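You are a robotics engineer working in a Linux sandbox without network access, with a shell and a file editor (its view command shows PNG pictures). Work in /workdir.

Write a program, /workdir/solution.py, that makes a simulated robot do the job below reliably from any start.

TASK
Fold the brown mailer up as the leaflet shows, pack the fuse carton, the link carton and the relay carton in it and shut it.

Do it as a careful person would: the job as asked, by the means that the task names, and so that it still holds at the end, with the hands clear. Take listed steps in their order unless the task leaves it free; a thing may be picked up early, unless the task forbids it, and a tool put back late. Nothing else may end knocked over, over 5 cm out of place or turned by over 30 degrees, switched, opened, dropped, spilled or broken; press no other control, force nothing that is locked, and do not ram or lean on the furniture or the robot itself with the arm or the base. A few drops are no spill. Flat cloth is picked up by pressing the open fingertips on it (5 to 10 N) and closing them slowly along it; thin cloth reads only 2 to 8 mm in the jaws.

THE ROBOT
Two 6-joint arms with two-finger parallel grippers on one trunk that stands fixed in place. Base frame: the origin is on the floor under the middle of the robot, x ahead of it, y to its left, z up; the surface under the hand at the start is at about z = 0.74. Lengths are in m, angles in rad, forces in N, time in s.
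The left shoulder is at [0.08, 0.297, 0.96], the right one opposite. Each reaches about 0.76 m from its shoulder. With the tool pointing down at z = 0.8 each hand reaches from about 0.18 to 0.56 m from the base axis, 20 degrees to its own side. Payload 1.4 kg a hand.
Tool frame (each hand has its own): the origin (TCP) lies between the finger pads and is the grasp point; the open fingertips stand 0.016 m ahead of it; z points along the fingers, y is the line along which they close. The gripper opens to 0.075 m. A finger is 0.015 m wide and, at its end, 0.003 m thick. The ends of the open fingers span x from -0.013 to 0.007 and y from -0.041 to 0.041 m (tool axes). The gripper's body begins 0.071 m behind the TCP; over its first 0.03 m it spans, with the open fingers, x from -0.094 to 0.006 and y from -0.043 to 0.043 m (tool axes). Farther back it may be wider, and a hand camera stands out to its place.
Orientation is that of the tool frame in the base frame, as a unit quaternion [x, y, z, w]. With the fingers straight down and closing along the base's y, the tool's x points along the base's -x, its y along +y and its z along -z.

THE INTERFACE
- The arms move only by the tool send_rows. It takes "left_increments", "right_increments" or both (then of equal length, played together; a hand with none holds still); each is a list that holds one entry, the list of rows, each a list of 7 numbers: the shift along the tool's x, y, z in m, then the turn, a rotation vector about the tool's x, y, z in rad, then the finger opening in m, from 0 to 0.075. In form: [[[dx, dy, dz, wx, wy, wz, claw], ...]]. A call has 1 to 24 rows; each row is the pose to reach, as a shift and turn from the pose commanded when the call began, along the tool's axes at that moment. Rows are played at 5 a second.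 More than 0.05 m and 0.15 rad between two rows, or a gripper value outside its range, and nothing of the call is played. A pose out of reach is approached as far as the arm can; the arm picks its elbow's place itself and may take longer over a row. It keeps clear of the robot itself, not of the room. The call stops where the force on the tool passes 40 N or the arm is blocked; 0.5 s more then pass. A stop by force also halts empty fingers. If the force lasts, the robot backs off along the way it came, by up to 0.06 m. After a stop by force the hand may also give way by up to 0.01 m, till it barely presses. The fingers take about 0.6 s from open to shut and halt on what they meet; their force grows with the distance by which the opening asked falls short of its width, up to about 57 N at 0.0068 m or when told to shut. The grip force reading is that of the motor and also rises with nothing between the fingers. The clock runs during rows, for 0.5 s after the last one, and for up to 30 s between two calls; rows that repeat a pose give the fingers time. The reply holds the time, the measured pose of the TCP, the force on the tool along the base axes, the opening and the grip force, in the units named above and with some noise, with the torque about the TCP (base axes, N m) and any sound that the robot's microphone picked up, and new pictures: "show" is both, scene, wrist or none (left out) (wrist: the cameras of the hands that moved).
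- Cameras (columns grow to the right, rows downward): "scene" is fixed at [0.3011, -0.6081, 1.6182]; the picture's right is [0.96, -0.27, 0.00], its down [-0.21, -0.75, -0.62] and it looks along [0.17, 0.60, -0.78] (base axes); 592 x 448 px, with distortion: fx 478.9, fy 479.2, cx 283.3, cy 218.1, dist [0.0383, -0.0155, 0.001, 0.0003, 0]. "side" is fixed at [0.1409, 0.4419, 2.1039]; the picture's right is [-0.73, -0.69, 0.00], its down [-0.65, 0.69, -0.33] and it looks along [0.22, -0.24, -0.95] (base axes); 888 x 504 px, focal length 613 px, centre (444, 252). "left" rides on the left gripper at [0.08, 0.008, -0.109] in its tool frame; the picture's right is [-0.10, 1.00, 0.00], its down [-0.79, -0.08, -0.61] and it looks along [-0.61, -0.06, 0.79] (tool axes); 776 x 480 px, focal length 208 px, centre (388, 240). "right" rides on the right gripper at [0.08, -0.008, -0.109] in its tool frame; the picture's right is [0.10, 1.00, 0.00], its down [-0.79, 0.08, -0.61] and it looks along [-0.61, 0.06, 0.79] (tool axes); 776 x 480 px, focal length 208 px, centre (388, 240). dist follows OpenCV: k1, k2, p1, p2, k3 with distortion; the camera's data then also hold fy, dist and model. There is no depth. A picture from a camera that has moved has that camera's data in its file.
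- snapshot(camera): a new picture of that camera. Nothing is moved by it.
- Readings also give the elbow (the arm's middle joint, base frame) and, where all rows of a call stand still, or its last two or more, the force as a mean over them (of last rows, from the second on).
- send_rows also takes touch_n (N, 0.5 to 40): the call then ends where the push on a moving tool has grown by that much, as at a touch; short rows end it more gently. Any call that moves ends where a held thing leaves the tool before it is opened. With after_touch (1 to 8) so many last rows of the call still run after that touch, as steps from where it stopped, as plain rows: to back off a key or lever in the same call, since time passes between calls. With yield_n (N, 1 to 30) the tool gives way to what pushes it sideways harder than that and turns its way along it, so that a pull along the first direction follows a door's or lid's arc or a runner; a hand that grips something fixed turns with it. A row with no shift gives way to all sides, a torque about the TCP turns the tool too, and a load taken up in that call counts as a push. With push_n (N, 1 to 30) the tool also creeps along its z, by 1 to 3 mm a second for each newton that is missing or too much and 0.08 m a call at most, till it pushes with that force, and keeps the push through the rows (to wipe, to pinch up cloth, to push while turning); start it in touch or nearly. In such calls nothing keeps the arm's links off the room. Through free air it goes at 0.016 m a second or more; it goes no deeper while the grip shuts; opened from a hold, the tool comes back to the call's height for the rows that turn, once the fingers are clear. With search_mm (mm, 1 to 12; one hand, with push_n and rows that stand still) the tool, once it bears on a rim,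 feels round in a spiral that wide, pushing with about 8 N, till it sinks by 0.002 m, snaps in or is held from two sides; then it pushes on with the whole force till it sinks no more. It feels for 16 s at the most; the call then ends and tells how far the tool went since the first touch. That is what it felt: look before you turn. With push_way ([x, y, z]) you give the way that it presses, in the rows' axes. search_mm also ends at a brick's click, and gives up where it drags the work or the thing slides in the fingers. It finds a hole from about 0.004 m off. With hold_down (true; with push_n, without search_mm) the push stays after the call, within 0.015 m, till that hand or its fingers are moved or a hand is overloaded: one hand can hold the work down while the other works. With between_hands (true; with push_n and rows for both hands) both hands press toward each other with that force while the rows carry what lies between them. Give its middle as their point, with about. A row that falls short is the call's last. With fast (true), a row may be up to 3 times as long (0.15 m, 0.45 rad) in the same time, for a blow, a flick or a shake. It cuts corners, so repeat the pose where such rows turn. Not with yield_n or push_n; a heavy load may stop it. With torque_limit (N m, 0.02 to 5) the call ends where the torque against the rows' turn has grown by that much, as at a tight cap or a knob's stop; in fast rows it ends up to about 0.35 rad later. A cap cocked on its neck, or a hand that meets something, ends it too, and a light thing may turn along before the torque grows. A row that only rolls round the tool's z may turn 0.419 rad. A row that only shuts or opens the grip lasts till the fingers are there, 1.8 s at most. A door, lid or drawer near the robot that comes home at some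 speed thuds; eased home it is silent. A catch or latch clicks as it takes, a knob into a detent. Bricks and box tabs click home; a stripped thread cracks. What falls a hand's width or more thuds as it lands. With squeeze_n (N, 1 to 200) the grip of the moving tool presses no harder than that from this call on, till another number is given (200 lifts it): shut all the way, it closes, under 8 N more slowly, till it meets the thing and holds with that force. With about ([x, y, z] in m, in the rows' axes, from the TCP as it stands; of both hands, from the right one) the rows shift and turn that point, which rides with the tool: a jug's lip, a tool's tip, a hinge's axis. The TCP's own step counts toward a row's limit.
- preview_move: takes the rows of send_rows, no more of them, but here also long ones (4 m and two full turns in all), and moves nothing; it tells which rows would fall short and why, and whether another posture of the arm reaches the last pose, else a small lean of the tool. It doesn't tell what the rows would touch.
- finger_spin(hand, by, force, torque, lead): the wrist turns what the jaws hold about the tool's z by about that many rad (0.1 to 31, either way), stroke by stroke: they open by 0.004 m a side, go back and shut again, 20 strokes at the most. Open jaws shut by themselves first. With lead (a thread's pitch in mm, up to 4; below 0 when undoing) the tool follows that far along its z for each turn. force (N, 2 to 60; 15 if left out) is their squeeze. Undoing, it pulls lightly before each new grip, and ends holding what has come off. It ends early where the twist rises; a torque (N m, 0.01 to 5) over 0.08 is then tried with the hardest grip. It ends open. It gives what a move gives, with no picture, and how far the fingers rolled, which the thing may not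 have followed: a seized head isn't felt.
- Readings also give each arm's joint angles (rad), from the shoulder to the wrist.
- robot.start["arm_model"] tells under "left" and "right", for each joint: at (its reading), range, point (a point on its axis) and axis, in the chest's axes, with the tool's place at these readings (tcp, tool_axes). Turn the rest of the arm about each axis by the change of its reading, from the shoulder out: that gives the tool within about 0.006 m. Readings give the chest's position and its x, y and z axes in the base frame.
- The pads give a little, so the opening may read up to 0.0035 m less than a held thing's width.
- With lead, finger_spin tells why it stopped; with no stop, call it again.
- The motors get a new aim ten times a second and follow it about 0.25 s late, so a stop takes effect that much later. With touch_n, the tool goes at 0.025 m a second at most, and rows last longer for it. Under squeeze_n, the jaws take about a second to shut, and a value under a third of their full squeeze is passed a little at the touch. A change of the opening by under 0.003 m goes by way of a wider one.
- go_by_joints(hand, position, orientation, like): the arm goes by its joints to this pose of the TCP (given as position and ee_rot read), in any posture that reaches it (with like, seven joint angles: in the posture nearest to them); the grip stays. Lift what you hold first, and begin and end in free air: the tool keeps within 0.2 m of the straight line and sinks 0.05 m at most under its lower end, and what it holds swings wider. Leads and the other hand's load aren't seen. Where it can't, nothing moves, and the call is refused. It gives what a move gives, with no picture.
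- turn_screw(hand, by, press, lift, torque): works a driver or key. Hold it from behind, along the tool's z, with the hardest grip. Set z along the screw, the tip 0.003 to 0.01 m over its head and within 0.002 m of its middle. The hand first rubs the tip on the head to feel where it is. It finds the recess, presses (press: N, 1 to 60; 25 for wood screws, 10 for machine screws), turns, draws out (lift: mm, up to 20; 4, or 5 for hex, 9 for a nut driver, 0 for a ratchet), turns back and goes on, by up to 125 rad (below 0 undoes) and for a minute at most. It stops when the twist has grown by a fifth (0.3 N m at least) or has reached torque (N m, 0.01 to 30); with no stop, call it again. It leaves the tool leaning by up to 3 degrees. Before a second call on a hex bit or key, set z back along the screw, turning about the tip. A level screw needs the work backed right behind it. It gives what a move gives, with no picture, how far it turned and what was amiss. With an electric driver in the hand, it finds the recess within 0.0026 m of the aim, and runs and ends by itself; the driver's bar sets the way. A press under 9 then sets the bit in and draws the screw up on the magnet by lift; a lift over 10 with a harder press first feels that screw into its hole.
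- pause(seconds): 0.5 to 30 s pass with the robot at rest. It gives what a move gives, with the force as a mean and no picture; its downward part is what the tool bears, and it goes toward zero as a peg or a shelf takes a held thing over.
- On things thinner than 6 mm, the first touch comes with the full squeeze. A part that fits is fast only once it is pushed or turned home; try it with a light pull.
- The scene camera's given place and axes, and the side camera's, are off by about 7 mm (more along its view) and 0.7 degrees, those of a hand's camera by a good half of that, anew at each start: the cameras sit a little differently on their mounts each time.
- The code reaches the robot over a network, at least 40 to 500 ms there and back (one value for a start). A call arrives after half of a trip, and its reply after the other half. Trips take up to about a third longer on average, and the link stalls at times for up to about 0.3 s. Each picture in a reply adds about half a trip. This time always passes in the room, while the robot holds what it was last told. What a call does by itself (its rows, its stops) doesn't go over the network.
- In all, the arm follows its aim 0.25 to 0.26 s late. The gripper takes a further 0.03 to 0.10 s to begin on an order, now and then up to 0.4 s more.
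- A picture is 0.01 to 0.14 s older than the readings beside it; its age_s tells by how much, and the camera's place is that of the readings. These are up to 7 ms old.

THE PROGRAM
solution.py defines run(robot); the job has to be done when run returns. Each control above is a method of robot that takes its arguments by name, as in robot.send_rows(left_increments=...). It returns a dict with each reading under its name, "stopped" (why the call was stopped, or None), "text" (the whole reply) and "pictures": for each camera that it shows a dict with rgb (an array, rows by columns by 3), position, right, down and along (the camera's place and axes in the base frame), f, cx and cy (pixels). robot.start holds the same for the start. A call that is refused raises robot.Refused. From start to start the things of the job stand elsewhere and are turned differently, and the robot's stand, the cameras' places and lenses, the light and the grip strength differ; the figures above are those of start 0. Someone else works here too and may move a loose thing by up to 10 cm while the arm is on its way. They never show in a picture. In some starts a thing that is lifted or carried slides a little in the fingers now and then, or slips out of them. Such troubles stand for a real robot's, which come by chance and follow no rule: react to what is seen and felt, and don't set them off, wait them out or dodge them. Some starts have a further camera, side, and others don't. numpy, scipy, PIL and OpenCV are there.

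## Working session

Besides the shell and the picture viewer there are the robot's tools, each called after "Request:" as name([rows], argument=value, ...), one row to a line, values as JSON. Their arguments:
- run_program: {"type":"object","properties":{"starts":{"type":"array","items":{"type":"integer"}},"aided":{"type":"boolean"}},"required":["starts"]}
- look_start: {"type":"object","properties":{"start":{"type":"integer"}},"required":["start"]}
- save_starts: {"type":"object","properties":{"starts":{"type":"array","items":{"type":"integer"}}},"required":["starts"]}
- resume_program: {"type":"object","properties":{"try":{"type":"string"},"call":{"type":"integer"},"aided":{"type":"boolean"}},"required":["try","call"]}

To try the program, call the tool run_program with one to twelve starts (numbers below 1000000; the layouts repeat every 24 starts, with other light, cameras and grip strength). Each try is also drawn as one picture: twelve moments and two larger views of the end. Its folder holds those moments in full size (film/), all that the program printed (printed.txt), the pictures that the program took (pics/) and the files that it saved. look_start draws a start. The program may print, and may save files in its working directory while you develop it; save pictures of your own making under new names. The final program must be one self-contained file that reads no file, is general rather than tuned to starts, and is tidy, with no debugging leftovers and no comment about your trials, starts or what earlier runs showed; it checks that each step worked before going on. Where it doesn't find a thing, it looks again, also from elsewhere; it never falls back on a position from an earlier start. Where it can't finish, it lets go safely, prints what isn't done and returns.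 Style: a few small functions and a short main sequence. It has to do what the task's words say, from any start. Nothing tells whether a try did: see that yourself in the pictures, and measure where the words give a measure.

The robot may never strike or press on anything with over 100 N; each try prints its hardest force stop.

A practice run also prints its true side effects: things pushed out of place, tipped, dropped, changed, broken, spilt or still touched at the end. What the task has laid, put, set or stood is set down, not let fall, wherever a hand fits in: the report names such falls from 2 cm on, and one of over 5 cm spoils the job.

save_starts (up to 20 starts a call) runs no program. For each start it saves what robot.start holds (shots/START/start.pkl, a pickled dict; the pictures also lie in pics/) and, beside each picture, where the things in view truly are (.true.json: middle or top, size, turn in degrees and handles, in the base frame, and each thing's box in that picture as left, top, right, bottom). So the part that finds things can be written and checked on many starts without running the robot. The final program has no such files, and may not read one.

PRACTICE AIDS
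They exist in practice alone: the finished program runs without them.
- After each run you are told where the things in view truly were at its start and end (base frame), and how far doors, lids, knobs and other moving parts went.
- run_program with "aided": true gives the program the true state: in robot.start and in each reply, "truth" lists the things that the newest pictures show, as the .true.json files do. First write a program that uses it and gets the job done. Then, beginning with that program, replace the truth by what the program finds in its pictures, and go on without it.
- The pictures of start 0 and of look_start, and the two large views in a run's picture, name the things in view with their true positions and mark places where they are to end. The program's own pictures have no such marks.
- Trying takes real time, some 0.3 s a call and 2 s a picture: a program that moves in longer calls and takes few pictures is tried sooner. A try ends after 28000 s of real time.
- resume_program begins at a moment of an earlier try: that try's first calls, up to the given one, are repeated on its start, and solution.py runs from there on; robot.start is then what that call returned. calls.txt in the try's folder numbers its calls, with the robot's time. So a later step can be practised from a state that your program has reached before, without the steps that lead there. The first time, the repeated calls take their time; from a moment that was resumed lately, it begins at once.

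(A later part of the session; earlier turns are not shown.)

```bash
cd /workdir && cat src/10_kin.py src/20_model.py src/25_view.py src/30_arm.py
```

```text
import re
from collections import namedtuple
from contextlib import suppress
from functools import partial
from itertools import product

import cv2
import numpy as np
from numpy.linalg import inv, norm
from scipy.ndimage import map_coordinates
from scipy.optimize import least_squares
from scipy.spatial.transform import Rotation

TABLE = 740.0
X, Y, Z = np.eye(3)
WRIST = np.array([-44, 0, -166])


def turn(axis, degrees):
    return cv2.Rodrigues(np.radians(degrees) * np.asarray(axis, float))[0]


def pose(place=(0, 0, 0), axes=np.eye(3)):
    result = np.eye(4)
    result[:3, :3], result[:3, 3] = axes, place
    return result


def lying(x, y, heading):
    return pose([x, y, TABLE], turn(Z, heading))


def heading_of(frame):
    return np.degrees(np.arctan2(frame[1, 0], frame[0, 0]))


def hinge(point, axis, degrees):
    axes = turn(axis, degrees)
    return pose(point - axes @ point, axes)


def carry(frame, points):
    return np.asarray(points, float) @ frame[:3, :3].T + frame[:3, 3]


def nudge(six):
    return pose(six[:3], cv2.Rodrigues(np.asarray(six[3:], float))[0])


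def offset(start, end):
    """Shift and rotation vector from one pose to another, in the axes of the first."""
    step = np.linalg.inv(start) @ end
    return np.r_[step[:3, 3], Rotation.from_matrix(step[:3, :3]).as_rotvec()]


class Chain:
    """Kinematics of one arm."""

    def __init__(self, model, chest):
        self.used = [i for i, (low, high) in enumerate(model["range"]) if high > low]
        self.home = np.array(model["at"])[self.used]
        self.limits = np.array(model["range"])[self.used] + [0.01, -0.01]
        self.points = 1000 * (np.array(model["point"])[self.used] + chest)
        axes = np.array(model["axis"])[self.used]
        self.axes = axes / np.linalg.norm(axes, axis=1)[:, None]
        self.tool = pose(1000 * (np.array(model["tcp"]) + chest),
                         Rotation.from_matrix(np.transpose(model["tool_axes"])).as_matrix())

    def links(self, joints):
        frame, frames = np.eye(4), []
        for point, axis, angle in zip(self.points, self.axes, np.degrees(joints - self.home)):
            frame = frame @ hinge(point, axis, angle)
            frames.append(frame)
        return np.array(frames)

    def forward(self, joints):
        """The tool's pose and its Jacobian."""
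        frames = self.links(joints)
        tool = frames[-1] @ self.tool
        axes = np.einsum("nij,nj->ni", frames[:, :3, :3], self.axes)
        points = np.einsum("nij,nj->ni", frames[:, :3, :3], self.points) + frames[:, :3, 3]
        return tool, np.c_[np.cross(axes, tool[:3, 3] - points), axes].T

    def guess(self, goal):
        """The start posture, swung round toward a pose."""
        now, then = [np.arctan2(*(carry(p, WRIST) - self.points[0])[1::-1]) for p in (self.tool, goal)]
        return np.r_[self.home[0] + self.axes[0, 2] * (then - now), self.home[1:5], 0]

    def inverse(self, goal, joints, bend=lambda joints: joints, slack=0.12):
        """Joint angles for a pose of the tool, or None. With a joint at the end of its range the tool may lean by slack."""
        for _ in range(40):
            tool, jacobian = self.forward(bend(joints))
            miss = (offset(tool, goal).reshape(2, 3) @ tool[:3, :3].T).ravel()
            step = np.linalg.lstsq(jacobian, miss, rcond=1e-7)[0]
            step = np.linalg.lstsq(jacobian * (np.clip(joints + step, *self.limits.T) != joints), miss, rcond=1e-7)[0]
            if abs(step).max() < 5e-5:
                return joints if norm(miss[:3]) < 0.5 and norm(miss[3:]) < slack else None
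            joints = np.clip(joints + step * min(1, 0.4 / abs(step).max()), *self.limits.T)
        return None


def pointing(heading, tilt, roll=0):
    """Tool axes: the fingers lean from straight down by tilt toward heading, then roll."""
    return turn(Z, heading) @ turn(Y, 180 - tilt) @ turn(Z, -roll)


# The blank as it lies flat, in mm: x to the right, y toward the lid, z up from the table.
CARD = 3.0
MIDDLE = np.array([0, 45, CARD])


def both_halves(half):
    return half + [(-x, y) for x, y in half[::-1]]


def blank_panels():
    """name: (parent, point on the crease, axis of the crease, outline)"""
    ear = [(100, 62), (151, 62), (154.5, 66), (154.5, 104), (130, 117.5), (100, 120)]
    panels = {
        "floor": (None, (0, 0), X, both_halves([(103.4, -59), (103.4, 59)])),
        "front": ("floor", (0, -59), -X, both_halves(
            [(4, -112), (8, -115), (10, -121.7), (100, -121.7), (100, -59)])),
        "back": ("floor", (0, 59), X, both_halves([(100, 59), (100, 121.8)])),
        "lid": ("back", (0, 121.8), X, both_halves([(92, 121.8), (92, 236.2)])),
        "tuck": ("lid", (0, 236.2), X, both_halves(
            [(87.3, 236.2), (87.3, 271), (84.4, 282), (76, 290.4), (65, 293.3)])),
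    }
    for side in (1, -1):
        for name, parent, crease, outline in [
            ("front ear", "front", 100, [(x, -y) for x, y in ear[::-1]]),
            ("back ear", "back", 100, ear),
            ("outer", "floor", 103.4, [(103.4, -60), (166.4, -60), (166.4, 60), (103.4, 60)]),
            ("rim", ("outer", side), 166.4, [(166.4, -56), (173.2, -56), (173.2, 56), (166.4, 56)]),
            ("inner", ("rim", side), 173.2, [(173.2, -56), (233.5, -53), (233.5, 53), (173.2, 56)]),
            ("wing", "lid", 92, [(92, 124), (102, 126), (115, 133), (130, 148), (146, 172),
                                 (146, 211), (92, 229.5)]),
        ]:
            panels[name, side] = (parent, (side * crease, 0), -side * Y,
                                  [(side * x, y) for x, y in outline[::side]])
    return {name: (parent, np.r_[point, CARD / 2], axis, np.array(outline, float))
            for name, (parent, point, axis, outline) in panels.items()}


PANELS = blank_panels()


def panel_frames(angles):
    frames = {None: np.eye(4)}
    for name, (parent, point, axis, _) in PANELS.items():
        frames[name] = frames[parent] @ hinge(point, axis, angles.get(name, 0))
    return frames


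def edge_samples():
    """Points along the edges of all panels: the panel's number, the point, and the way the edge runs."""
    samples = []
    for number, (*_, outline) in enumerate(PANELS.values()):
        for start, way in zip(outline, np.roll(outline, -1, 0) - outline):
            count = max(1, int(norm(way) / 5))
            samples += [(number, [*(start + way * (i + 0.5) / count), 0], [*(way / norm(way)), 0]) for i in range(count)]
    return [np.array(column) for column in zip(*samples)]


EDGES = edge_samples()
SLABS = [np.array([(x, y, z) for x, y in outline for z in (0, CARD)]) for *_, outline in PANELS.values()]


def camera_pose(picture):
    axes = np.transpose([picture["right"], picture["down"], picture["along"]])
    return pose(1000 * np.array(picture["position"]), Rotation.from_matrix(axes).as_matrix())


def balanced(rgb):
    """Take a camera's colour cast out of its picture, going by the green table."""
    green = rgb[(rgb[..., 0] < 0.83 * rgb[..., 1]) & (rgb[..., 1] > 45)]
    return rgb * np.float32([0.652, 1, 0.958]) / np.median(green / green[:, 1:2], 0) if len(green) > 3000 else rgb


class View:
    """A picture, its colours, and the pose of its camera."""

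    def __init__(self, picture, eye):
        self.eye = eye
        self.focal = np.array([picture["f"], picture.get("fy", picture["f"])])
        self.centre = np.array([picture["cx"], picture["cy"]])
        self.distortion = np.array(picture.get("dist", np.zeros(5)), float)
        rgb = balanced(cv2.GaussianBlur(np.float32(picture["rgb"]), (0, 0), 0.6))
        self.hsv = cv2.cvtColor(rgb, cv2.COLOR_RGB2HSV)
        self.tint = (rgb[..., 0] - rgb[..., 1]) / (rgb.sum(2) + 20)
        self.table = (self.tint < -0.06) & self.coloured(170, 25, 0.15) & (self.hsv[..., 2] > 45)
        self.card = (self.tint > 0.035) & self.coloured(31, 12, 0.22) | (self.hsv[..., 2] < 100) & self.coloured(52, 18, 0.27)
        self.cover = np.float32(self.card) - self.table

    def coloured(self, hue, spread, saturation):
        return (abs((self.hsv[..., 0] - hue + 180) % 360 - 180) < spread) & (self.hsv[..., 1] > saturation) & (self.hsv[..., 2] > 25)

    def project(self, points, frames=np.eye(4)):
        """Pixels of points that are given in one frame, or each in its own."""
        frames = inv(self.eye) @ frames
        points = np.einsum("...ij,...j->...i", frames[..., :3, :3], points) + frames[..., :3, 3]
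        flat = points[..., :2] / np.maximum(points[..., 2:], 10)
        k1, k2, p1, p2, k3 = self.distortion
        square = np.minimum((flat ** 2).sum(-1, keepdims=True), 1.5)
        scale = 1 + square * (k1 + square * (k2 + square * k3)) + 2 * flat @ [[p2], [p1]]
        return self.centre + self.focal * (flat * scale + square * [p2, p1])

    def ground(self, pixels, height=0):
        """Where the rays through pixels come down to a height over the table."""
        flat = cv2.undistortPoints(((pixels - self.centre) / self.focal).reshape(-1, 1, 2), np.eye(3), self.distortion)
        rays = np.c_[flat[:, 0], np.ones(len(flat))] @ self.eye[:3, :3].T
        return self.eye[:3, 3] + rays * (TABLE + height - self.eye[2, 3]) / np.minimum(rays[:, 2:], -0.01)

    def silhouette(self, frames):
        mask = np.zeros(self.tint.shape, np.uint8)
        counts = [len(slab) for slab in SLABS]
        pixels = np.int32(16 * self.project(np.concatenate(SLABS), np.repeat(frames, counts, 0)))
        for corners in np.split(pixels, np.cumsum(counts[:-1])):
            cv2.fillConvexPoly(mask, cv2.convexHull(corners), 1, shift=4)
        return mask

    def overlap(self, frames):
        """How much more card than table the picture shows where the panels would be."""
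        mask = self.silhouette(frames)
        return cv2.mean(self.cover, mask)[0] * cv2.countNonZero(mask)

    def match(self, frames, reach):
        """Pair the panels' outline with nearby borders of card and table. Gives the misses as a function of frames."""
        panel, points, along = [np.concatenate([column, column]) for column in EDGES]
        low, high, ahead = [self.project(points + shift, frames[panel]) for shift in (0, CARD * Z, along)]
        normal = (ahead - low)[:, ::-1] * np.repeat([[1, -1], [-1, 1]], len(panel) // 2, 0)
        normal /= norm(normal, axis=1, keepdims=True) + 1e-9
        points = points + np.outer(((high - low) * normal).sum(1) > 0, CARD * Z)
        pixels = self.project(points, frames[panel])
        free = map_coordinates(self.silhouette(frames), (pixels + 2.5 * normal).T[::-1], order=0, cval=1) == 0
        panel, points, pixels, normal = panel[free], points[free], pixels[free], normal[free]

        steps = np.arange(-reach - 2.5, reach + 2.6, 0.5)
        line, cover = [map_coordinates(image, (pixels + steps[:, None, None] * normal).T[::-1], order=1)
                       for image in (self.tint, self.cover)]
        drop = (line[:, 4:-6] - line[:, 6:-4]) * (cover[:, :-10] - cover[:, 10:] > 1.5)
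        best, found = drop.argmax(1), drop.max(1) > 0.01
        ramp = np.take_along_axis(line, best[:, None] + np.arange(11), 1)[found]
        border = steps[best[found]] + (((ramp - ramp[:, -1:]) / (ramp[:, :1] - ramp[:, -1:])).clip(0, 1).sum(1) - 0.5) / 2
        return lambda frames: ((self.project(points[found], frames[panel[found]]) - pixels[found]) * normal[found]).sum(1) - border


def fit_edges(views, arrange, spread, reaches):
    """The numbers, likely within spread, for which the panels that arrange gives fit the borders in the views."""
    numbers, unit = np.zeros(len(spread)), np.eye(len(spread))
    for reach in reaches:
        frames = arrange(numbers * spread)
        matches = [view.match(frames, reach) for view in views]

        def misses(numbers):
            frames = arrange(numbers * spread)
            return np.concatenate([match(frames) for match in matches])

        miss, change = misses(numbers), 0 * numbers
        slopes = np.array([misses(numbers + 1e-3 * way) - miss for way in unit]) / 1e-3
        for tolerance in np.geomspace(reach, reach / 5, 6):
            weighed = slopes * 0.2 / (1 + ((miss + change @ slopes) / tolerance) ** 2)
            change = -np.linalg.solve(weighed @ slopes.T + unit, weighed @ miss + numbers)
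        numbers += change
    miss = misses(numbers)
    trace("fit", len(miss), np.median(np.r_[abs(miss), 9]).round(2), numbers.round(1) if len(numbers) == 18 else "")
    if len(miss) < 40 or np.median(abs(miss)) > 1.5:
        raise Trouble("the mailer's outline is not found in the pictures")


def climb(merit, numbers, steps):
    """Change the first numbers one after another, by ever smaller steps, as long as the merit grows."""
    best, changes = merit(numbers), np.diag(steps) @ np.eye(len(steps), len(numbers))
    for scale in (4, 2, 1):
        before = None
        while best != before:
            before = best
            for change in np.r_[changes, -changes] * scale:
                if (value := merit(numbers + change)) > best:
                    numbers, best = numbers + change, value
    return numbers


HAND_WEIGHT_AT = np.array([-35, 0, -85])
SAG = np.array([0, 1, 3.2, 3.1, 13, 7.5]) * 1e-5  # rad for each mm of lever
STIFFNESS = np.array([260, 320, 270, 24, 16, 10])  # N m for each rad

NO_PUSH = np.zeros(6)

Step = namedtuple("Step", "pose gap push", defaults=(0, NO_PUSH))


def touch(place, axes, point, gap=0, force=0 * Z, acting=None):
    """The step that brings a point of the hand to a place, pushing there or at another point."""
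    lever = axes @ (point if acting is None else acting)
    return Step(pose(place - axes @ point, axes), gap, np.r_[force, np.cross(lever, force)])


def moved(frame, step):
    return Step(frame @ step.pose, step.gap, (step.push.reshape(2, 3) @ frame[:3, :3].T).ravel())


class Trouble(Exception):
    """A step did not work."""


def require(condition, complaint):
    if not condition:
        raise Trouble(complaint)


class Hand:
    """One arm. Poses are true ones in mm; bias holds by how much its joints are misread."""

    def __init__(self, name, start):
        self.name, self.side = name, 1 if name == "right" else -1
        self.chain = Chain(start["arm_model"][name], np.array(start["chest position"]))
        self.bias, self.base = np.zeros(6), np.eye(4)
        self.gap = 1000 * start[name + "_finger_gap"]
        self.read(start)
        self.plan, self.push, self.adrift, self.berth = self.joints, NO_PUSH, False, None
        self.mount = inv(self.chain.forward(self.joints)[0]) @ camera_pose(start["pictures"][name])

    def read(self, reply):
        joints = np.array(reply[self.name + "_joint angles"])[self.chain.used]
        told = pose(1000 * np.array(reply[self.name + "_position"]),
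                    Rotation.from_quat(reply[self.name + "_ee_rot"]).as_matrix())
        exact = self.chain.inverse(told, joints)
        self.joints = joints if exact is None else exact
        self.force = np.array(reply[self.name + "_ft_force"])
        self.opening = 1000 * reply[self.name + "_finger_gap"]

    def bend(self, joints):
        """The true joint angles: misread by a bias, and sagging under the hand's weight."""
        tool, jacobian = self.chain.forward(joints)
        lever = jacobian[2] + np.cross(jacobian[3:].T, tool[:3, :3] @ HAND_WEIGHT_AT)[:, 2]
        return joints + self.bias - SAG * lever

    def true(self, joints):
        return self.base @ self.chain.forward(self.bend(joints))[0]

    @property
    def at(self):
        return self.true(self.joints)

    @property
    def step(self):
        return Step(self.true(self.plan), self.gap, self.push)

    @property
    def lag(self):
        """How far the hand is held off the place where it should be."""
        return norm((self.at - self.step.pose)[:3, 3])

    def solve(self, goal, near):
        joints = self.chain.inverse(inv(self.base) @ goal, near, self.bend)
        require(joints is not None, f"the {self.name} hand cannot reach {goal[:3, 3].round()}")
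        return joints

    def reaches(self, *steps):
        """Whether the steps can be reached with the elbow still well bent."""
        postures = (self.chain.inverse(inv(self.base) @ step.pose, self.chain.guess(step.pose), self.bend, 0.001) for step in steps)
        return all(joints is not None and joints[2] > 0.6 for joints in postures)

    def order(self, joints, push):
        """The pose to command so that the soft joints press with this force."""
        torques = self.chain.forward(joints)[1].T @ push / 1000
        return self.chain.forward(np.clip(joints + torques / STIFFNESS, *self.chain.limits.T))[0]

    def rows(self, path, counts):
        rows, joints = [], self.plan
        for last, step, count in zip(path, path[1:], counts):
            for share in np.arange(1, count + 1) / count:
                joints = self.solve(last.pose @ nudge(share * offset(last.pose, step.pose)), joints)
                rows.append((joints, step.gap, last.push + share * (step.push - last.push)))
        return rows

    def lead_in(self, joints, gap, push):
        return [(self.plan + share * (joints - self.plan), gap, share * push) for share in (0.25, 0.5, 0.75)]

    def increments(self, rows):
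        start = self.order(self.plan, self.push)
        return [(np.r_[offset(start, self.order(joints, push)), gap] / [1e3, 1e3, 1e3, 1, 1, 1, 1e3]).tolist()
                for joints, gap, push in rows]


def row_count(last, step, speed, times=1):
    way = offset(last.pose, step.pose)
    return 1 + int(times * max(norm(way[:3]) / (0.2 * speed), norm(way[3:]) / 0.12,
                               norm((step.push - last.push)[:3]) / 6))


class Cell:
    def __init__(self, robot):
        self.robot, self.reply, self.clicks = robot, robot.start, 0
        self.left, self.right = Hand("left", robot.start), Hand("right", robot.start)
        self.hands = {-1: self.left, 1: self.right}
        self.scene = camera_pose(robot.start["pictures"]["scene"])

    def take(self, reply):
        self.reply = reply
        self.clicks += reply["text"].count("click")
        for hand in self.hands.values():
            hand.read(reply)

    def pause(self, seconds):
        self.take(self.robot.pause(seconds=seconds))

    def views(self, *cameras):
        self.pause(0.5)
        eyes = {"scene": self.scene, **{hand.name: hand.at @ hand.mount for hand in self.hands.values()}}
        return [View(self.robot.snapshot(camera=name)["pictures"][name], eyes[name]) for name in cameras or eyes]

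    def move(self, paths, speed=100, settle=0, **options):
        """Take each hand through its steps on straight lines, the hands keeping pace with each other."""
        paths = {hand: [hand.step, *steps] for hand, steps in paths.items()}
        counts = np.max([[row_count(*pair, speed) for pair in zip(path, path[1:])] for path in paths.values()], 0)
        rows = {hand: hand.rows(path, counts) for hand, path in paths.items()}
        self.play({hand: own + own[-1:] * settle for hand, own in rows.items()}, options)

    def swing(self, steps):
        """Take each hand to its step through free air, all joints turning evenly."""
        ways = {hand: hand.solve(step.pose, hand.chain.guess(step.pose)) - hand.plan for hand, step in steps.items()}
        count = max(row_count(Step(hand.true(hand.plan + way * i / 8)), Step(hand.true(hand.plan + way * (i + 1) / 8)), 200, 8)
                    for hand, way in ways.items() for i in range(8))
        self.play({hand: [(hand.plan + way * (i + 1) / count, steps[hand].gap, NO_PUSH) for i in range(count)]
                   for hand, way in ways.items()}, {})
        for hand in steps:
            if hand.adrift:
                self.anchor(hand)

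    def anchor(self, hand):
        """Rows count from the last commanded pose, which a stop leaves uncertain: command one outright."""
        tool, hand.adrift = hand.order(hand.plan, NO_PUSH), False
        with suppress(self.robot.Refused):
            self.take(self.robot.go_by_joints(
                hand=hand.name, position=(tool[:3, 3] / 1000).tolist(), like=self.reply[hand.name + "_joint angles"],
                orientation=Rotation.from_matrix(tool[:3, :3]).as_quat().tolist()))

    def play(self, rows, options, stops=0):
        """Send rows, 24 at a time."""
        while any(rows.values()):
            self.take(self.robot.send_rows(
                **{hand.name + "_increments": [hand.increments(own[:24])] for hand, own in rows.items()}, **options))
            if self.reply["stopped"] or "out of reach" in self.reply["text"]:
                return self.play(self.rows_left(rows, self.reply["stopped"] or "out of reach", stops), options, stops + 1)
            for hand, own in rows.items():
                hand.plan, hand.gap, hand.push = own[:24][-1]
            rows = {hand: own[24:] for hand, own in rows.items()}

    def rows_left(self, rows, stop, stops):
        """The rows to go on with after a stop. The only harmless one is for card that slid from between open fingers."""
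        count = max(map(len, rows.values()))
        rows = {hand: rows.get(hand, count * [(hand.plan, hand.gap, hand.push)]) for hand in self.hands.values()}
        for hand in rows:
            hand.plan, hand.push, hand.adrift = hand.joints, NO_PUSH, True
        slid = re.search(r"row (\d+) \((\w+) hand\): the held thing left", stop)
        require(slid and stops < 6, stop)
        hand = getattr(self, slid[2])
        played = rows[hand][:int(slid[1])]
        require(played[-1][1] > 0, stop)
        nearest = np.argmin([norm(joints - hand.joints) for joints, *_ in played])
        return {hand: hand.lead_in(*own[nearest]) + own[nearest:] for hand, own in rows.items()}
```

```bash
cd /workdir && cat src/40_see.py src/50_fold.py
```

```text
class Mailer:
    """Where the mailer is and how far each of its panels is folded, as last seen."""

    def __init__(self, cell):
        self.cell, self.pose, self.angles = cell, None, dict.fromkeys(PANELS, 0)
        self.loose, self.free, self.holder = [], [], None

    def numbers(self):
        return np.r_[self.pose[:2, 3], heading_of(self.pose), [self.angles[name] for name in self.free]]

    def arrange(self, numbers):
        self.pose = lying(*numbers[:3])
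        self.angles.update(zip(self.free, numbers[3:]))
        return self.pose @ np.array([frame for name, frame in panel_frames(self.angles).items() if name])

    def outline(self):
        panel, points, _ = EDGES
        return np.array([carry(frame, point) for frame, point in zip(self.arrange(self.numbers())[panel], points)])

    def merit(self, views):
        def overlap(numbers):
            frames = self.arrange(numbers)
            return sum(view.overlap(frames) for view in views)
        return overlap

    def find(self, views):
        """Search the whole table. Once its walls are up, the mailer is taken not to have turned right round."""
        def refolded(numbers):
            for pick in np.eye(len(numbers))[3:]:
                numbers = max([numbers] + [np.where(pick, angle, numbers) for angle in range(0, 91, 10)], key=merit)
            return climb(merit, numbers, [2, 2, 1] + len(self.free) * [2])

        borders = [view.card & (cv2.dilate(np.uint8(view.table), np.ones((7, 7))) > 0) for view in views]
        places = [place for view, border in zip(views, borders) if border.any()
                  for place in view.ground(np.argwhere(border)[::5, ::-1]) if norm(place[:2]) < 750]
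        require(places, "no card is seen on the table")
        self.free, merit = list(self.loose), self.merit(views)
        last = self.numbers()
        starts = [np.r_[(np.median(places, 0) - turn(Z, heading) @ MIDDLE)[:2], heading, last[3:]]
                  for heading in last[2] + np.arange(-60, 90 if self.loose else 300, 30)]
        best = max((climb(merit, start, [8, 8, 3]) for start in starts + [last]), key=merit)
        self.arrange(max(refolded(last), refolded(best), key=merit))

    def fit(self, views):
        def likely(numbers):
            return merit(numbers) - 3 * abs(numbers - start).sum() - norm((numbers - start)[3:]) ** 2 / 3

        start, merit = self.numbers(), self.merit(views)
        for steps in [1, 1, 0.4], [5, 5, 2]:
            self.arrange(climb(likely, self.numbers(), steps + len(self.free) * [2]))
        self.free += [name for name in ("front", "back", "tuck") if self.angles[name] and name not in self.free]
        best = self.numbers()
        fit_edges(views, lambda change: self.arrange(best + change), np.array([20, 20, 10] + len(self.free) * [4]), [8, 5, 3])

    def search(self):
        views = self.cell.views()
        self.find(views)
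        self.fit(views)

    def look(self, *cameras, expect=()):
        """Measure the mailer anew. expect: the angles toward which panels have just been folded."""
        views, expect = self.cell.views(*cameras), dict(expect)
        self.free = [name for name in PANELS if name in expect or name in self.loose]
        before, merit = self.numbers(), self.merit(views)
        self.angles.update(expect)
        way = self.numbers() - before
        self.arrange(before + way * max(np.linspace(0, 1, 7), key=lambda share: merit(before + share * way) + 150 * share))
        self.fit(views)


def calibrate(cell, mailer, scene, shots):
    """Learn from pictures of the flat blank how the arms are misread and how the cameras sit."""
    start, eye, mounts = mailer.numbers(), cell.scene, {hand: hand.mount for hand in cell.hands.values()}

    def arrange(numbers):
        cell.scene = scene.eye = eye @ nudge(numbers[3:9])
        for (hand, mount), own in zip(mounts.items(), numbers[9:].reshape(2, 3, 6)):
            shoulder = pose(hand.chain.points[0])
            hand.bias, hand.mount, hand.base = own[0], mount @ nudge(own[1]), shoulder @ nudge(own[2]) @ inv(shoulder)
        for view, hand, joints in shots:
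            view.eye = hand.true(joints) @ hand.mount
        return mailer.arrange(start + numbers[:3])

    arm = np.r_[0.01, 0.01, 0.01, 0.05, 0.03, 0.03, np.repeat([4, 0.007, 15, 0.02], 3)]
    fit_edges([scene] + [view for view, *_ in shots], arrange,
              np.r_[40, 40, 8, np.repeat([10, 0.012], 3), arm, arm], [40, 30, 20, 12, 6, 3, 3])


Carton = namedtuple("Carton", "name size colour place")
CARTONS = [Carton("fuse carton", (85, 34, 28), (358, 16, 0.5), (-48, 6)),
           Carton("link carton", (75, 40, 24), (50, 9, 0.58), (45, 6)),
           Carton("relay carton", (50, 36, 30), (218, 16, 0.5), (-3, 6))]
CORNERS = np.array([(x, y, z) for x in (-0.5, 0.5) for y in (-0.5, 0.5) for z in (0, 1)])
COMPASS = np.array([turn(Z, angle)[:2, 0] for angle in range(0, 360, 15)]).T


def spot_carton(view, carton):
    """The poses at which a carton would look like a patch of its colour in a view, each with its miss in mm."""
    sides, label = view.coloured(*carton.colour), (view.cover == 0) & (view.hsv[..., 2] > 125)
    mask = cv2.morphologyEx(np.uint8(sides | label), cv2.MORPH_CLOSE, np.ones((5, 5)))
    patches = cv2.connectedComponents(cv2.morphologyEx(mask, cv2.MORPH_OPEN, np.ones((3, 3))))[1]
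    found = []
    for patch in np.flatnonzero(np.bincount(patches[sides & (patches > 0)]) > 20):
        pixels = np.argwhere(patches == patch)[:, ::-1]
        extent, middle = (pixels @ COMPASS).max(0) + 0.5, view.ground(pixels.mean(0), carton.size[2] / 2)[0]
        if norm(middle[:2]) < 950 and middle[0] > 150:
            fit = min((least_squares(lambda numbers: (view.project(CORNERS * carton.size, lying(*numbers)) @ COMPASS).max(0) - extent,
                                     [*middle[:2], heading], max_nfev=15) for heading in (5, 65, 125)), key=lambda fit: fit.cost)
            miss = np.sqrt(np.mean(fit.fun ** 2))
            if miss < 0.8 + 0.04 * np.ptp(pixels, axis=0).mean():
                found.append(((miss + 0.5) * norm(middle - view.eye[:3, 3]) / view.focal[0], lying(*fit.x)))
    return found


def locate(views, carton):
    """The pose of a carton according to the view that shows it best, or None."""
    return min([spot for view in views for spot in spot_carton(view, carton)], key=lambda spot: spot[0], default=(0, None))[1]


def shows(view, carton, frame):
    """Whether a view has a carton's colour where that carton should be."""
    mask = np.zeros(view.tint.shape, np.uint8)
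    cv2.fillConvexPoly(mask, cv2.convexHull(np.int32(view.project(CORNERS * carton.size, frame))), 1)
    trace("shows", np.sum(view.coloured(*carton.colour) & (mask > 0)) / max(1, mask.sum()))
    return np.sum(view.coloured(*carton.colour) & (mask > 0)) > 0.04 * mask.sum()


FRICTION = 0.65


class Worker:
    """A hand at the mailer. Its steps are given from the mailer's middle: x to the hand's own side, y away."""

    def __init__(self, mailer, side, heading=-90):
        self.mailer, self.cell, self.hand = mailer, mailer.cell, mailer.cell.hands[side]
        self.side, self.heading, self.flip = side, heading, np.diag([1, side, 1, 1])

    @property
    def other(self):
        return Worker(self.mailer, -self.side, self.heading)

    @property
    def frame(self):
        return self.mailer.pose @ pose(axes=turn(Z, -90 - self.heading)) @ np.diag([self.side, 1, 1, 1])

    def placed(self, step):
        step = moved(self.frame, step)
        return Step(step.pose @ self.flip, step.gap, step.push * np.repeat([1, self.side], 3))

    def local(self, tool):
        return inv(self.frame) @ tool @ self.flip

    def move(self, *steps, **options):
        self.cell.move({self.hand: [self.placed(step) for step in steps]}, **options)

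    def look(self, expect=()):
        self.mailer.look("scene", self.hand.name, expect=expect)

    def look_down(self, expect):
        """Look from above the mailer, where panels that stand out from it show against the table."""
        self.cell.swing({self.hand: self.placed(touch(np.array([50, -40, 235]), pointing(110, 15), 16 * Z))})
        self.look(expect)

    def approach(self, step):
        """Swing to a step near the mailer, look from there, and follow if it has been moved meanwhile."""
        for _ in range(3):
            self.cell.swing({self.hand: self.placed(step)})
            self.look()
            if norm(offset(self.hand.step.pose, self.placed(step).pose)[:3]) < 15:
                return
        raise Trouble("the mailer does not stay in its place")

    def shift(self, *shifts, gap=None, **options):
        """Stop pressing, then go to places given from where the hand is."""
        here = Step(self.local(self.hand.step.pose), self.hand.gap if gap is None else gap)
        self.move(here, here, *[shifted(here, shift) for shift in shifts], **options)

    def pinch(self, step):
        self.move(step._replace(gap=0), settle=3, squeeze_n=200)
        self.check_pinch()

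    def check_pinch(self):
        require(1.2 < self.hand.opening < 6, "the fingers do not hold the card")


def shifted(step, shift):
    return Step(pose(shift) @ step.pose, step.gap)


def toward(angle):
    return turn(-Y, angle) @ X


def leaning(angle, tilt=35):
    """Tool axes for fingers that lie flat on a panel which has risen by this angle."""
    return turn(-Y, angle - 90) @ pointing(90, tilt)


def arc(start, end):
    return np.linspace(start, end, int(abs(end - start) / 7) + 2)


def through(shape, *stages):
    """The steps that shape gives as its numbers pass through the stages."""
    return [shape(*stage) for pair in zip(stages, stages[1:]) for stage in np.linspace(*pair, 6)[1:]]


def rest(cell, *hands, out=370):
    cell.swing({hand: Step(pose([300, -hand.side * out, 960], pointing(0, 0)), 60) for hand in hands or cell.hands.values()})


def survey(mailer):
    """Find the blank, and picture it from postures like those of the work to come."""
    cell, shots = mailer.cell, []
    postures = [((230, 0, 110), leaning(90, 28)), ((190, 0, 90), leaning(40)), ((150, 60, 110), pointing(134, 38, -120)),
                ((60, -20, 90), leaning(90)), ((40, 0, 90), leaning(122)), ((25, -59, 90), pointing(180, 33)),
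                ((60, -60, 100), pointing(90, 0)), ((200, -90, 180), pointing(100, 5))]
    rest(cell)
    views = cell.views()
    mailer.pose = lying(400, 0, -90)
    for worker in Worker(mailer, -1), Worker(mailer, 1):
        for place, axes in postures:
            cell.swing({worker.hand: worker.placed(touch(np.array(place), axes, 16 * Z, 60))})
            shots.append((*cell.views(worker.hand.name), worker.hand, worker.hand.joints))
        rest(cell, worker.hand)
    scene, = cell.views("scene")
    require(np.mean(scene.table[views[0].card]) < 0.004, "the blank has been moved meanwhile")
    mailer.find(views)
    calibrate(cell, mailer, scene, shots)


def press(worker, place, axes, gap, force):
    steps = [touch(place, axes, (6, 0, 16), gap, -push * Z) for push in (0, force)]
    worker.cell.swing({worker.hand: worker.placed(shifted(steps[0], 90 * Z))})
    worker.move(shifted(steps[0], 6 * Z))
    worker.move(*steps, speed=15)


def glide(middle, way, degrees):
    """Stages of a turn about a point which at the same time goes its way."""
    return [pose(share * way) @ hinge(middle, Z, share * degrees) for share in np.linspace(0, 1, 12)]


def upright(hand, place):
    """The steepest tool axes with which the arm reaches a place on the table."""
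    way = (place - hand.chain.points[0])[:2]
    heading = np.degrees(np.arctan2(way[1], way[0]))
    return pointing(heading, max(-8, (norm(way) - 440) / 4.3), -heading)


def press_tracks(cell, stages):
    """The ways of two small panels, one for each hand, that stay in easy reach for as many stages as can be."""
    small, front = both_halves([(127, -88), (135, 0), (203, 0), (127, 88), (118, 185), (0, 265)]), (0, -85)

    def tracks(spots):
        pair = np.array([[carry(stage, (*spot, CARD)) for stage in stages] for spot in spots])
        reach = np.max([norm((track - hand.chain.points[0])[:, :2], axis=1) for track, hand in zip(pair, cell.hands.values())], 0)
        count = np.cumprod((reach < 520) & (np.min(pair, 0)[:, 0] > 345) & ((pair[0] - pair[1])[:, 1] > 170)).sum()
        return ((count - 1) / (3 if front in spots else 1), -reach.max()), pair[:, :count]

    _, best = max(map(tracks, product([*small, front], repeat=2)), key=lambda rated: rated[0])
    require(best.shape[1] > 1, "the blank cannot be reached with both hands")
    return best


def drag(mailer, way, degrees):
    """Slide and turn the flat blank under the fingertips of both hands."""
    cell, paths = mailer.cell, {}
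    stages = [stage @ mailer.pose for stage in glide(carry(mailer.pose, MIDDLE), way, degrees)]
    for hand, places in zip(cell.hands.values(), press_tracks(cell, stages)):
        pushes = [8 * (FRICTION * step / (norm(step) + 0.05) - Z) for step in np.diff(places, axis=0, append=places[-1:])]
        paths[hand] = [touch(place, upright(hand, place), (3, 0, 16), 0, push) for place, push in zip(places, pushes)]
    cell.swing({hand: shifted(path[0], 70 * Z) for hand, path in paths.items()})
    cell.move({hand: [shifted(path[0], 6 * Z)] for hand, path in paths.items()})
    cell.move({hand: [shifted(path[0], 0 * Z), *path] for hand, path in paths.items()}, speed=25)
    cell.move({hand: [shifted(path[-1], height * Z) for height in (0, 90)] for hand, path in paths.items()})
    note(f" drag {len(places)} aimed {stages[len(places) - 1][:2, 3].round()} {heading_of(stages[len(places) - 1]):.0f}")


def sideways(side, out):
    """The pose at which the front wall faces one hand and the lid the other."""
    return lying(403, -side * out, 90 - 90 * side)


def line_up(mailer, side):
    """Bring the blank near, then turn it sideways. It lags behind the fingers, most of all when pushed away."""
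    def beyond(change, lag):
        return change * (1.05 + lag / (norm(change) + 5))

    goal = pose(-11 * X) @ sideways(side, 45) @ hinge(MIDDLE, Z, 14 * side)
    for _ in range(9):
        mailer.search()
        way, degrees = carry(goal, MIDDLE) - carry(mailer.pose, MIDDLE), heading_of(goal @ inv(mailer.pose))
        if abs(way[0]) < 30 and abs(way[1]) < 22 and abs(degrees) < 16:
            return rest(mailer.cell)
        degrees *= norm(way) < 70
        drag(mailer, beyond(way, 10) + abs(degrees) / 5 * X, beyond(degrees, 8))
    raise Trouble("the blank does not follow the fingers")


def span(worker, crease, width, now):
    """Grip a panel between its crease and its edge and tip it up, so that the edge stays off the table."""
    x, y, _ = crease = crease + CARD / 2 * Z
    width = (width * toward(now) + CARD / 2 * toward(now - 90))[0]
    gap, wide = width + 7, min(75, width + 12)

    def at_edge(clear, push=0 * Z):
        return touch(np.array([x + width + clear, y, 0]), leaning(84, 14), (6, -gap / 2, 16), gap, push)

    def at_crease(tip, order, down, share=1):
        """One fingertip holds the crease down with its share of the force while the hand tips about it."""
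        spread = order if order == gap else np.interp(tip, [9, 26], [gap - 2, width])
        force = down * Z + np.interp(tip, [-2.6, 6, 30, 50], [0, 5.5, 5.5, 1]) * toward(tip)
        return touch(crease - np.interp(tip, [9, 26], [inside, inside - 3.5]) * X, leaning(90 + tip, 14),
                     (6, spread / 2, 16), order, -force, (6, spread * (share - 0.5), 16))

    worker.approach(shifted(at_edge(5), 65 * Z))
    worker.move(shifted(at_edge(5), 6 * Z))
    worker.move(at_edge(5, -2 * Z), at_edge(-2, -2 * Z - 2 * X), speed=20, settle=1)
    inside = x + 2 - carry(worker.local(worker.hand.at), (6, gap / 2, 16))[0]
    angle = next((tip for tip in np.arange(52 - now, 25, -2) if worker.hand.reaches(worker.placed(at_crease(tip + 6, 0, 0)))), 25)
    with suppress(Trouble):
        worker.move(at_crease(-2.6, gap, 4, 0.5), at_crease(-2.6, gap, 13, 0.85), settle=2)
        for down, share, squeeze in (13, 0.85, 9), (20, 0.9, 9), (20, 0.9, 17):
            worker.move(at_crease(-2.6, 0, down, share), settle=1, squeeze_n=squeeze)
        note(" span closed")
        worker.move(*[at_crease(tip, 0, 20) for tip in (-2, -1.2, -0.4, 0.4, 1.2, 3, 6, 9, 13, 17, *arc(21, angle))], speed=40)
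        note(f" span {angle:.0f} inside {inside:.0f} g {worker.hand.opening - width:.1f}")
        if worker.hand.opening > width - 12:
            worker.move(*[at_crease(angle - 12, order, down) for order, down in [(0, 15), (wide, 7), (wide, 0)]], speed=40)
    worker.shift(15 * Z, speed=40, squeeze_n=200)
    worker.move(shifted(at_edge(5), 65 * Z))


def on_card(crease, angle, reach, force=0 * Z):
    """The fingers pinching a panel that stands at an angle, so far from its crease."""
    return touch(crease + reach * toward(angle), leaning(angle), 16 * Z, 0, force)


def take_edge(worker, name, crease, width):
    """Tip a flat panel up, get the outer finger under it and pinch it. Gives how far from the crease."""
    angles, reach = worker.mailer.angles, width - 24
    for _ in range(5):
        if angles[name] + angles["back"] < 18:
            span(worker, crease * [1, 1, 0] + CARD / 2 * Z, width, max(0, angles[name]))
            worker.look({name: angles[name] + 12})
    now = angles[name] + angles["back"]
    require(now >= 18, "the edge stays on the table")
    ready, way = on_card(crease, max(38, now - 12), reach), 35 * (X if now < 50 else toward(now))
    ready = ready._replace(gap=2 * (reach * toward(38)[2] - 8) / toward(38)[0])
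    worker.cell.swing({worker.hand: worker.placed(shifted(ready, way + 45 * Z))})
    worker.move(shifted(ready, way), ready, speed=40)
    worker.pinch(ready)
    note("scoop")
    return reach


def work_crease(worker, steps, seconds, **options):
    """Card springs back: bend the panel far over and let the crease set there."""
    worker.move(*steps, **options)
    for waited in range(0, seconds, 30):
        worker.cell.pause(min(30, seconds - waited))
    note("over")


def let_go(worker, gap=26, back=60):
    worker.shift(0 * Z, -back * worker.local(worker.hand.at)[:3, 2], gap=gap, speed=60)
    note(" left")


def tow(worker, goal):
    """Slide the mailer to a pose by the wall that the hand pinches."""
    mailer, hand = worker.mailer, worker.hand
    stages = glide(mailer.pose[:3, 3], (goal - mailer.pose)[:3, 3], heading_of(goal @ inv(mailer.pose)))
    worker.cell.move({hand: [moved(stage, hand.step) for stage in stages]})
    mailer.pose = goal


def raise_front(mailer, side):
    worker, crease = Worker(mailer, side, 90 - 90 * side), np.array([59, 28, CARD / 2])
    mailer.loose = ["front"]
    reach = take_edge(worker, "front", crease, 62.7)
    over = [on_card(crease, angle, reach, -angle / 35 * Z) for angle in arc(84, 139)]
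    work_crease(worker, [on_card(crease, angle, reach, -2 * Z) for angle in arc(38, 84)] + over, 60)
    worker.move(*over[::-1])
    tow(worker, sideways(side, -62))
    let_go(worker)
    worker.look_down({"front": 83})
    require(mailer.angles["front"] > 70, "the front wall has sprung back")
    rest(worker.cell, worker.hand)


def raise_back(mailer, side):
    """The back wall is led by the tuck flap, at the far end of the lid, while the other hand holds the floor down."""
    worker, crease = Worker(mailer, side, 90 + 90 * side), np.array([59, 0, CARD / 2])
    mailer.loose, now = ["front", "tuck"], max(0, mailer.angles["back"])
    reach = take_edge(worker, "tuck", crease + 177.2 * toward(now), 57.1)
    mailer.loose.append("back")

    def lift(angle, force=0):
        return on_card(crease + 177.2 * toward(angle), np.interp(angle, [48, 142], [38, 112]), reach,
                       1.5 * toward(angle + 90) - force * toward(angle))

    press(worker.other, np.array([20, -10, CARD]), leaning(74, 16), 0, 12)
    worker.move(*[lift(angle) for angle in arc(now + 3, 98)], lift(98, 5))
    note(" 98")
    worker.other.shift(75 * toward(80), [140, 0, 80])
    rest(worker.cell, worker.other.hand)
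    over = [lift(angle, np.interp(angle, [98, 125], [5, 3])) for angle in arc(98, 142)]
    work_crease(worker, over, 60)
    worker.move(*over[::-1], *[lift(angle, 3) for angle in arc(98, 84)])
    let_go(worker)
    worker.shift([-130, 0, 10])
    mailer.look(expect={"back": 79, "tuck": -7})
    require(mailer.angles["back"] > 60, "the back wall has sprung back")


def front_grip(gap=0, force=0):
    return touch(np.array([25, -59, 40]), pointing(180, 33), 16 * Z, gap, -force * Z)


def release(mailer):
    if mailer.holder:
        let_go(Worker(mailer, mailer.holder.side))
        rest(mailer.cell, mailer.holder)
        mailer.holder = None


def hold_front(worker):
    """Pinch the front wall, press it to the table, and bring the mailer before the robot if it lies elsewhere."""
    def ready():
        return moved(hinge(-59 * Y, X, 90 - mailer.angles["front"]), front_grip(30))

    def in_place():
        return norm((mailer.pose - station)[:, 3]) < 25 and abs(heading_of(mailer.pose @ inv(station))) < 8

    mailer, station = worker.mailer, lying(420, 0, -90)
    if mailer.holder is not worker.hand:
        release(mailer)
        worker.approach(shifted(ready(), 60 * Z))
        worker.move(ready(), speed=60)
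        worker.pinch(ready())
        mailer.holder = worker.hand
        worker.move(front_grip(0, 8))
        note(" hold front")
    if not in_place():
        worker.move(front_grip(0, 1))
        tow(worker, station)
        worker.move(front_grip(0, 8))
        mailer.look()
        require(in_place(), "the mailer has not come along")


def fold_ear(worker, name):
    """Lead an ear round its upright crease with a fingertip."""
    wall, crease, axis, _ = PANELS[name, 1]
    along, force, axes = (-89, 0, pointing(190, 35)) if wall == "front" else (89, 0.7, pointing(134, 38, -120))
    angles = worker.mailer.angles

    def lead(angle, clear=6):
        frame = panel_frames(angles)[wall] @ hinge(crease, axis, angle)
        spot = np.interp(angle, [0, 60], [147, 139]), along, -clear
        return touch(carry(frame, spot), axes, 16 * Z, 0, force * angle / 150 * frame[:3, 2])

    hold_front(worker.other)
    worker.approach(shifted(lead(0, 30), [70, 0, 60]))
    worker.move(shifted(lead(0, 30), 40 * X), lead(0, 30))
    work_crease(worker, [lead(angle) for angle in arc(0, 152)], 20, speed=50)
    worker.move(*[lead(angle) for angle in arc(152, 70)], speed=50)
    worker.shift([70, -10, 40])
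    worker.look({(name, worker.side): 88})
    require(angles[name, worker.side] > 65, f"the {name} has sprung back")


def tuck_grip(back, lid, tuck, gap=0, force=0):
    """The fingers at the corner of the tuck flap, nodding with it as far as the wrist allows."""
    frames, nod = panel_frames({"back": back, "lid": lid, "tuck": tuck}), back + lid + tuck - 90
    axes = turn(X, min(max(4 - nod / 2, nod), 82 - 0.6 * lid)) @ pointing(180, 42)
    return touch(carry(frames["tuck"], (56, 273, CARD / 2)), axes, 16 * Z, gap, -force * frames["lid"][:3, 1])


def pinch_tuck(worker):
    """Take the lid by the corner of its tuck flap and draw it upright."""
    now = [worker.mailer.angles[name] for name in ("back", "lid", "tuck")]
    drawn = 90, 0, max(0, now[2])
    worker.approach(shifted(tuck_grip(now[0], min(0, now[1]), now[2], 70), [90, -20, 0]))
    worker.move(shifted(tuck_grip(*now, 70), 60 * X), tuck_grip(*now, 70), *through(tuck_grip, (*now, 30), (*drawn, 30)), speed=60)
    worker.pinch(tuck_grip(*drawn))
    worker.move(tuck_grip(*drawn, force=5), speed=40)
    note(" upright")


def raise_side(worker):
    """Lift the mailer so that the fingers get under a side flap, set it down again and lead the flap up to the ears."""
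    def under(angle):
        """At first the flap's edge rests on the sloping back of the shut fingers, then their tip leads it."""
        edge, slope = [103.4, 0, CARD / 2] + 130 * toward(angle) + CARD / 2 * toward(angle - 90), max(angle, 49)
        tip = edge - np.interp(angle, [12, 50], [20, 25]) * toward(slope) + 3.5 * toward(slope - 90)
        return touch(tip + np.interp(angle, [30, 80], [-42, -15]) * Y, leaning(33, 25), 16 * Z)

    worker.approach(shifted(under(12), [40, 0, 50]))
    worker.other.move(front_grip(), moved(pose(32 * Z) @ hinge(np.array([25, 0, 40]), Y, 3), front_grip()))
    note("lifted")
    worker.move(shifted(under(12), 40 * X), under(12), speed=50)
    worker.other.move(front_grip(), front_grip(0, 14), speed=50)
    note("down")
    worker.move(*[under(angle) for angle in arc(12, 90)], speed=60)
    note(" under")
    worker.look({("outer", worker.side): 84})
    require(worker.mailer.angles["outer", worker.side] > 55, "the side flap has not come up")
    worker.move(*through(astride_side, (90, 83, 43, 33, 22), (90, 128, 47, 40, 22)), speed=50)
    note(" 135")
    worker.move(*through(astride_side, (90, 128, 47, 40, 22), (90, 136, 55, 46, 10), (80, 153, 53, 44, 8), (70, 166, 50, 42, 6)), speed=50)
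    note("prebent")


def astride_side(outer, inner, reach, lean, clear=4.5, force=0):
    """One finger so far down the inner wall, the other behind the outer wall, as these point at their angles."""
    top, outward = [103.4, -5, CARD / 2] + 63 * toward(outer) + 3.4 * toward(outer + 90), toward(outer - 90)
    tip = top + reach * toward(inner) + 4.5 * toward(inner - 90)
    gap = np.clip(((top - tip) @ outward + clear) / (toward(lean - 90) @ outward), 1, 75)
    return touch(tip, leaning(lean, 25), (0, gap / 2, 16), gap, -force * Z, (0, gap / 2, 4))


def close_walls(worker):
    """Squeeze the inner wall against the outer one and stroke it down. Tells whether its tabs have slid that far over the floor."""
    wide, eased, shut = (90, 246, 58, 88, 4.5), (90, 266, 55, 89, 5), False
    worker.move(astride_side(*wide), speed=30)
    note(" steep")
    for _ in range(3):
        worker.move(*through(astride_side, eased if shut else wide, (90, 266, 48, 90, 4.7), (90, 270, 49, 90, 4.2)), speed=10, settle=2)
        note(" home")
        if shut := worker.hand.opening < 15:
            worker.move(astride_side(90, 270, 55, 90, 4.2), speed=10, settle=1)
            note(" slid")
        worker.move(astride_side(*eased if shut else wide), settle=2)
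        note(" eased")
        if worker.cell.clicks:
            break
    return shut


def seat_tabs(worker):
    """Bring the inner wall round till its tabs spring into their slots, then press them home by the wall top."""
    flat, pressed, steep = (90, 213, 17, 33, 6, 0), (90, 213, 17, 33, 6, 25), (90, 246, 50, 79, 4.5, 0)
    worker.move(*through(astride_side, (90, 190, 38, 52, 4.5, 0), (90, 232, 47, 66, 4.5, 0), steep), speed=50)
    for _ in range(3):
        last = pressed if close_walls(worker) else flat
        worker.move(astride_side(*steep), *through(astride_side, steep, (90, 222, 35, 53, 6, 0), flat, last), speed=50, settle=2)
        note("pressed")
        if worker.cell.clicks:
            break
        worker.move(*through(astride_side, last, (90, 236, 15, 58, 4.5, 8), steep), speed=20)
    worker.move(astride_side(*flat), *[shifted(astride_side(90, 195, 20, 35, 10), shift) for shift in (3 * Z, [60, -20, 50])], speed=60)


def roll_side(worker):
    """Roll a side flap over the ears. For the first one the other hand draws the back wall upright, so that its ear lies low."""
    mailer, holder = worker.mailer, worker.other
    outer, rim, inner = [(name, worker.side) for name in ("outer", "rim", "inner")]
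    rolled = dict.fromkeys((outer, rim, inner), 90)
    hold_front(holder)
    if mailer.angles[inner]:
        worker.approach(shifted(astride_side(55, 160, 42, 35, 14), [40, 0, 60]))
        worker.move(shifted(astride_side(55, 160, 42, 35, 14), [30, 0, 20]), astride_side(70, 166, 50, 42, 6), speed=50)
    else:
        raise_side(worker)
    mailer.angles.update({outer: 74, rim: 80, inner: 10})
    if mailer.angles["inner", holder.side]:
        worker.cell.pause(15)
    else:
        release(mailer)
        pinch_tuck(holder)
    worker.move(*through(astride_side, (70, 166, 50, 42, 6), (82, 174, 44, 46, 5), (90, 190, 38, 52, 4.5)), speed=50)
    note(" astride 190")
    mailer.angles.update({outer: 52, rim: 55, inner: 60})
    seat_tabs(worker)
    if not mailer.holder:
        let_go(holder, 40, 50)
        rest(worker.cell, holder.hand)
    mailer.loose = ["lid"]
    mailer.angles.update({"back": 87, "front": 87, "tuck": -1, ("front ear", worker.side): 90, ("back ear", worker.side): 90})
    worker.look_down(rolled)
    require(worker.cell.clicks or mailer.angles[outer] > 82, "the tabs have not gone home")
    mailer.angles.update(rolled)
    worker.cell.clicks = 0
    rest(worker.cell, worker.hand)
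```

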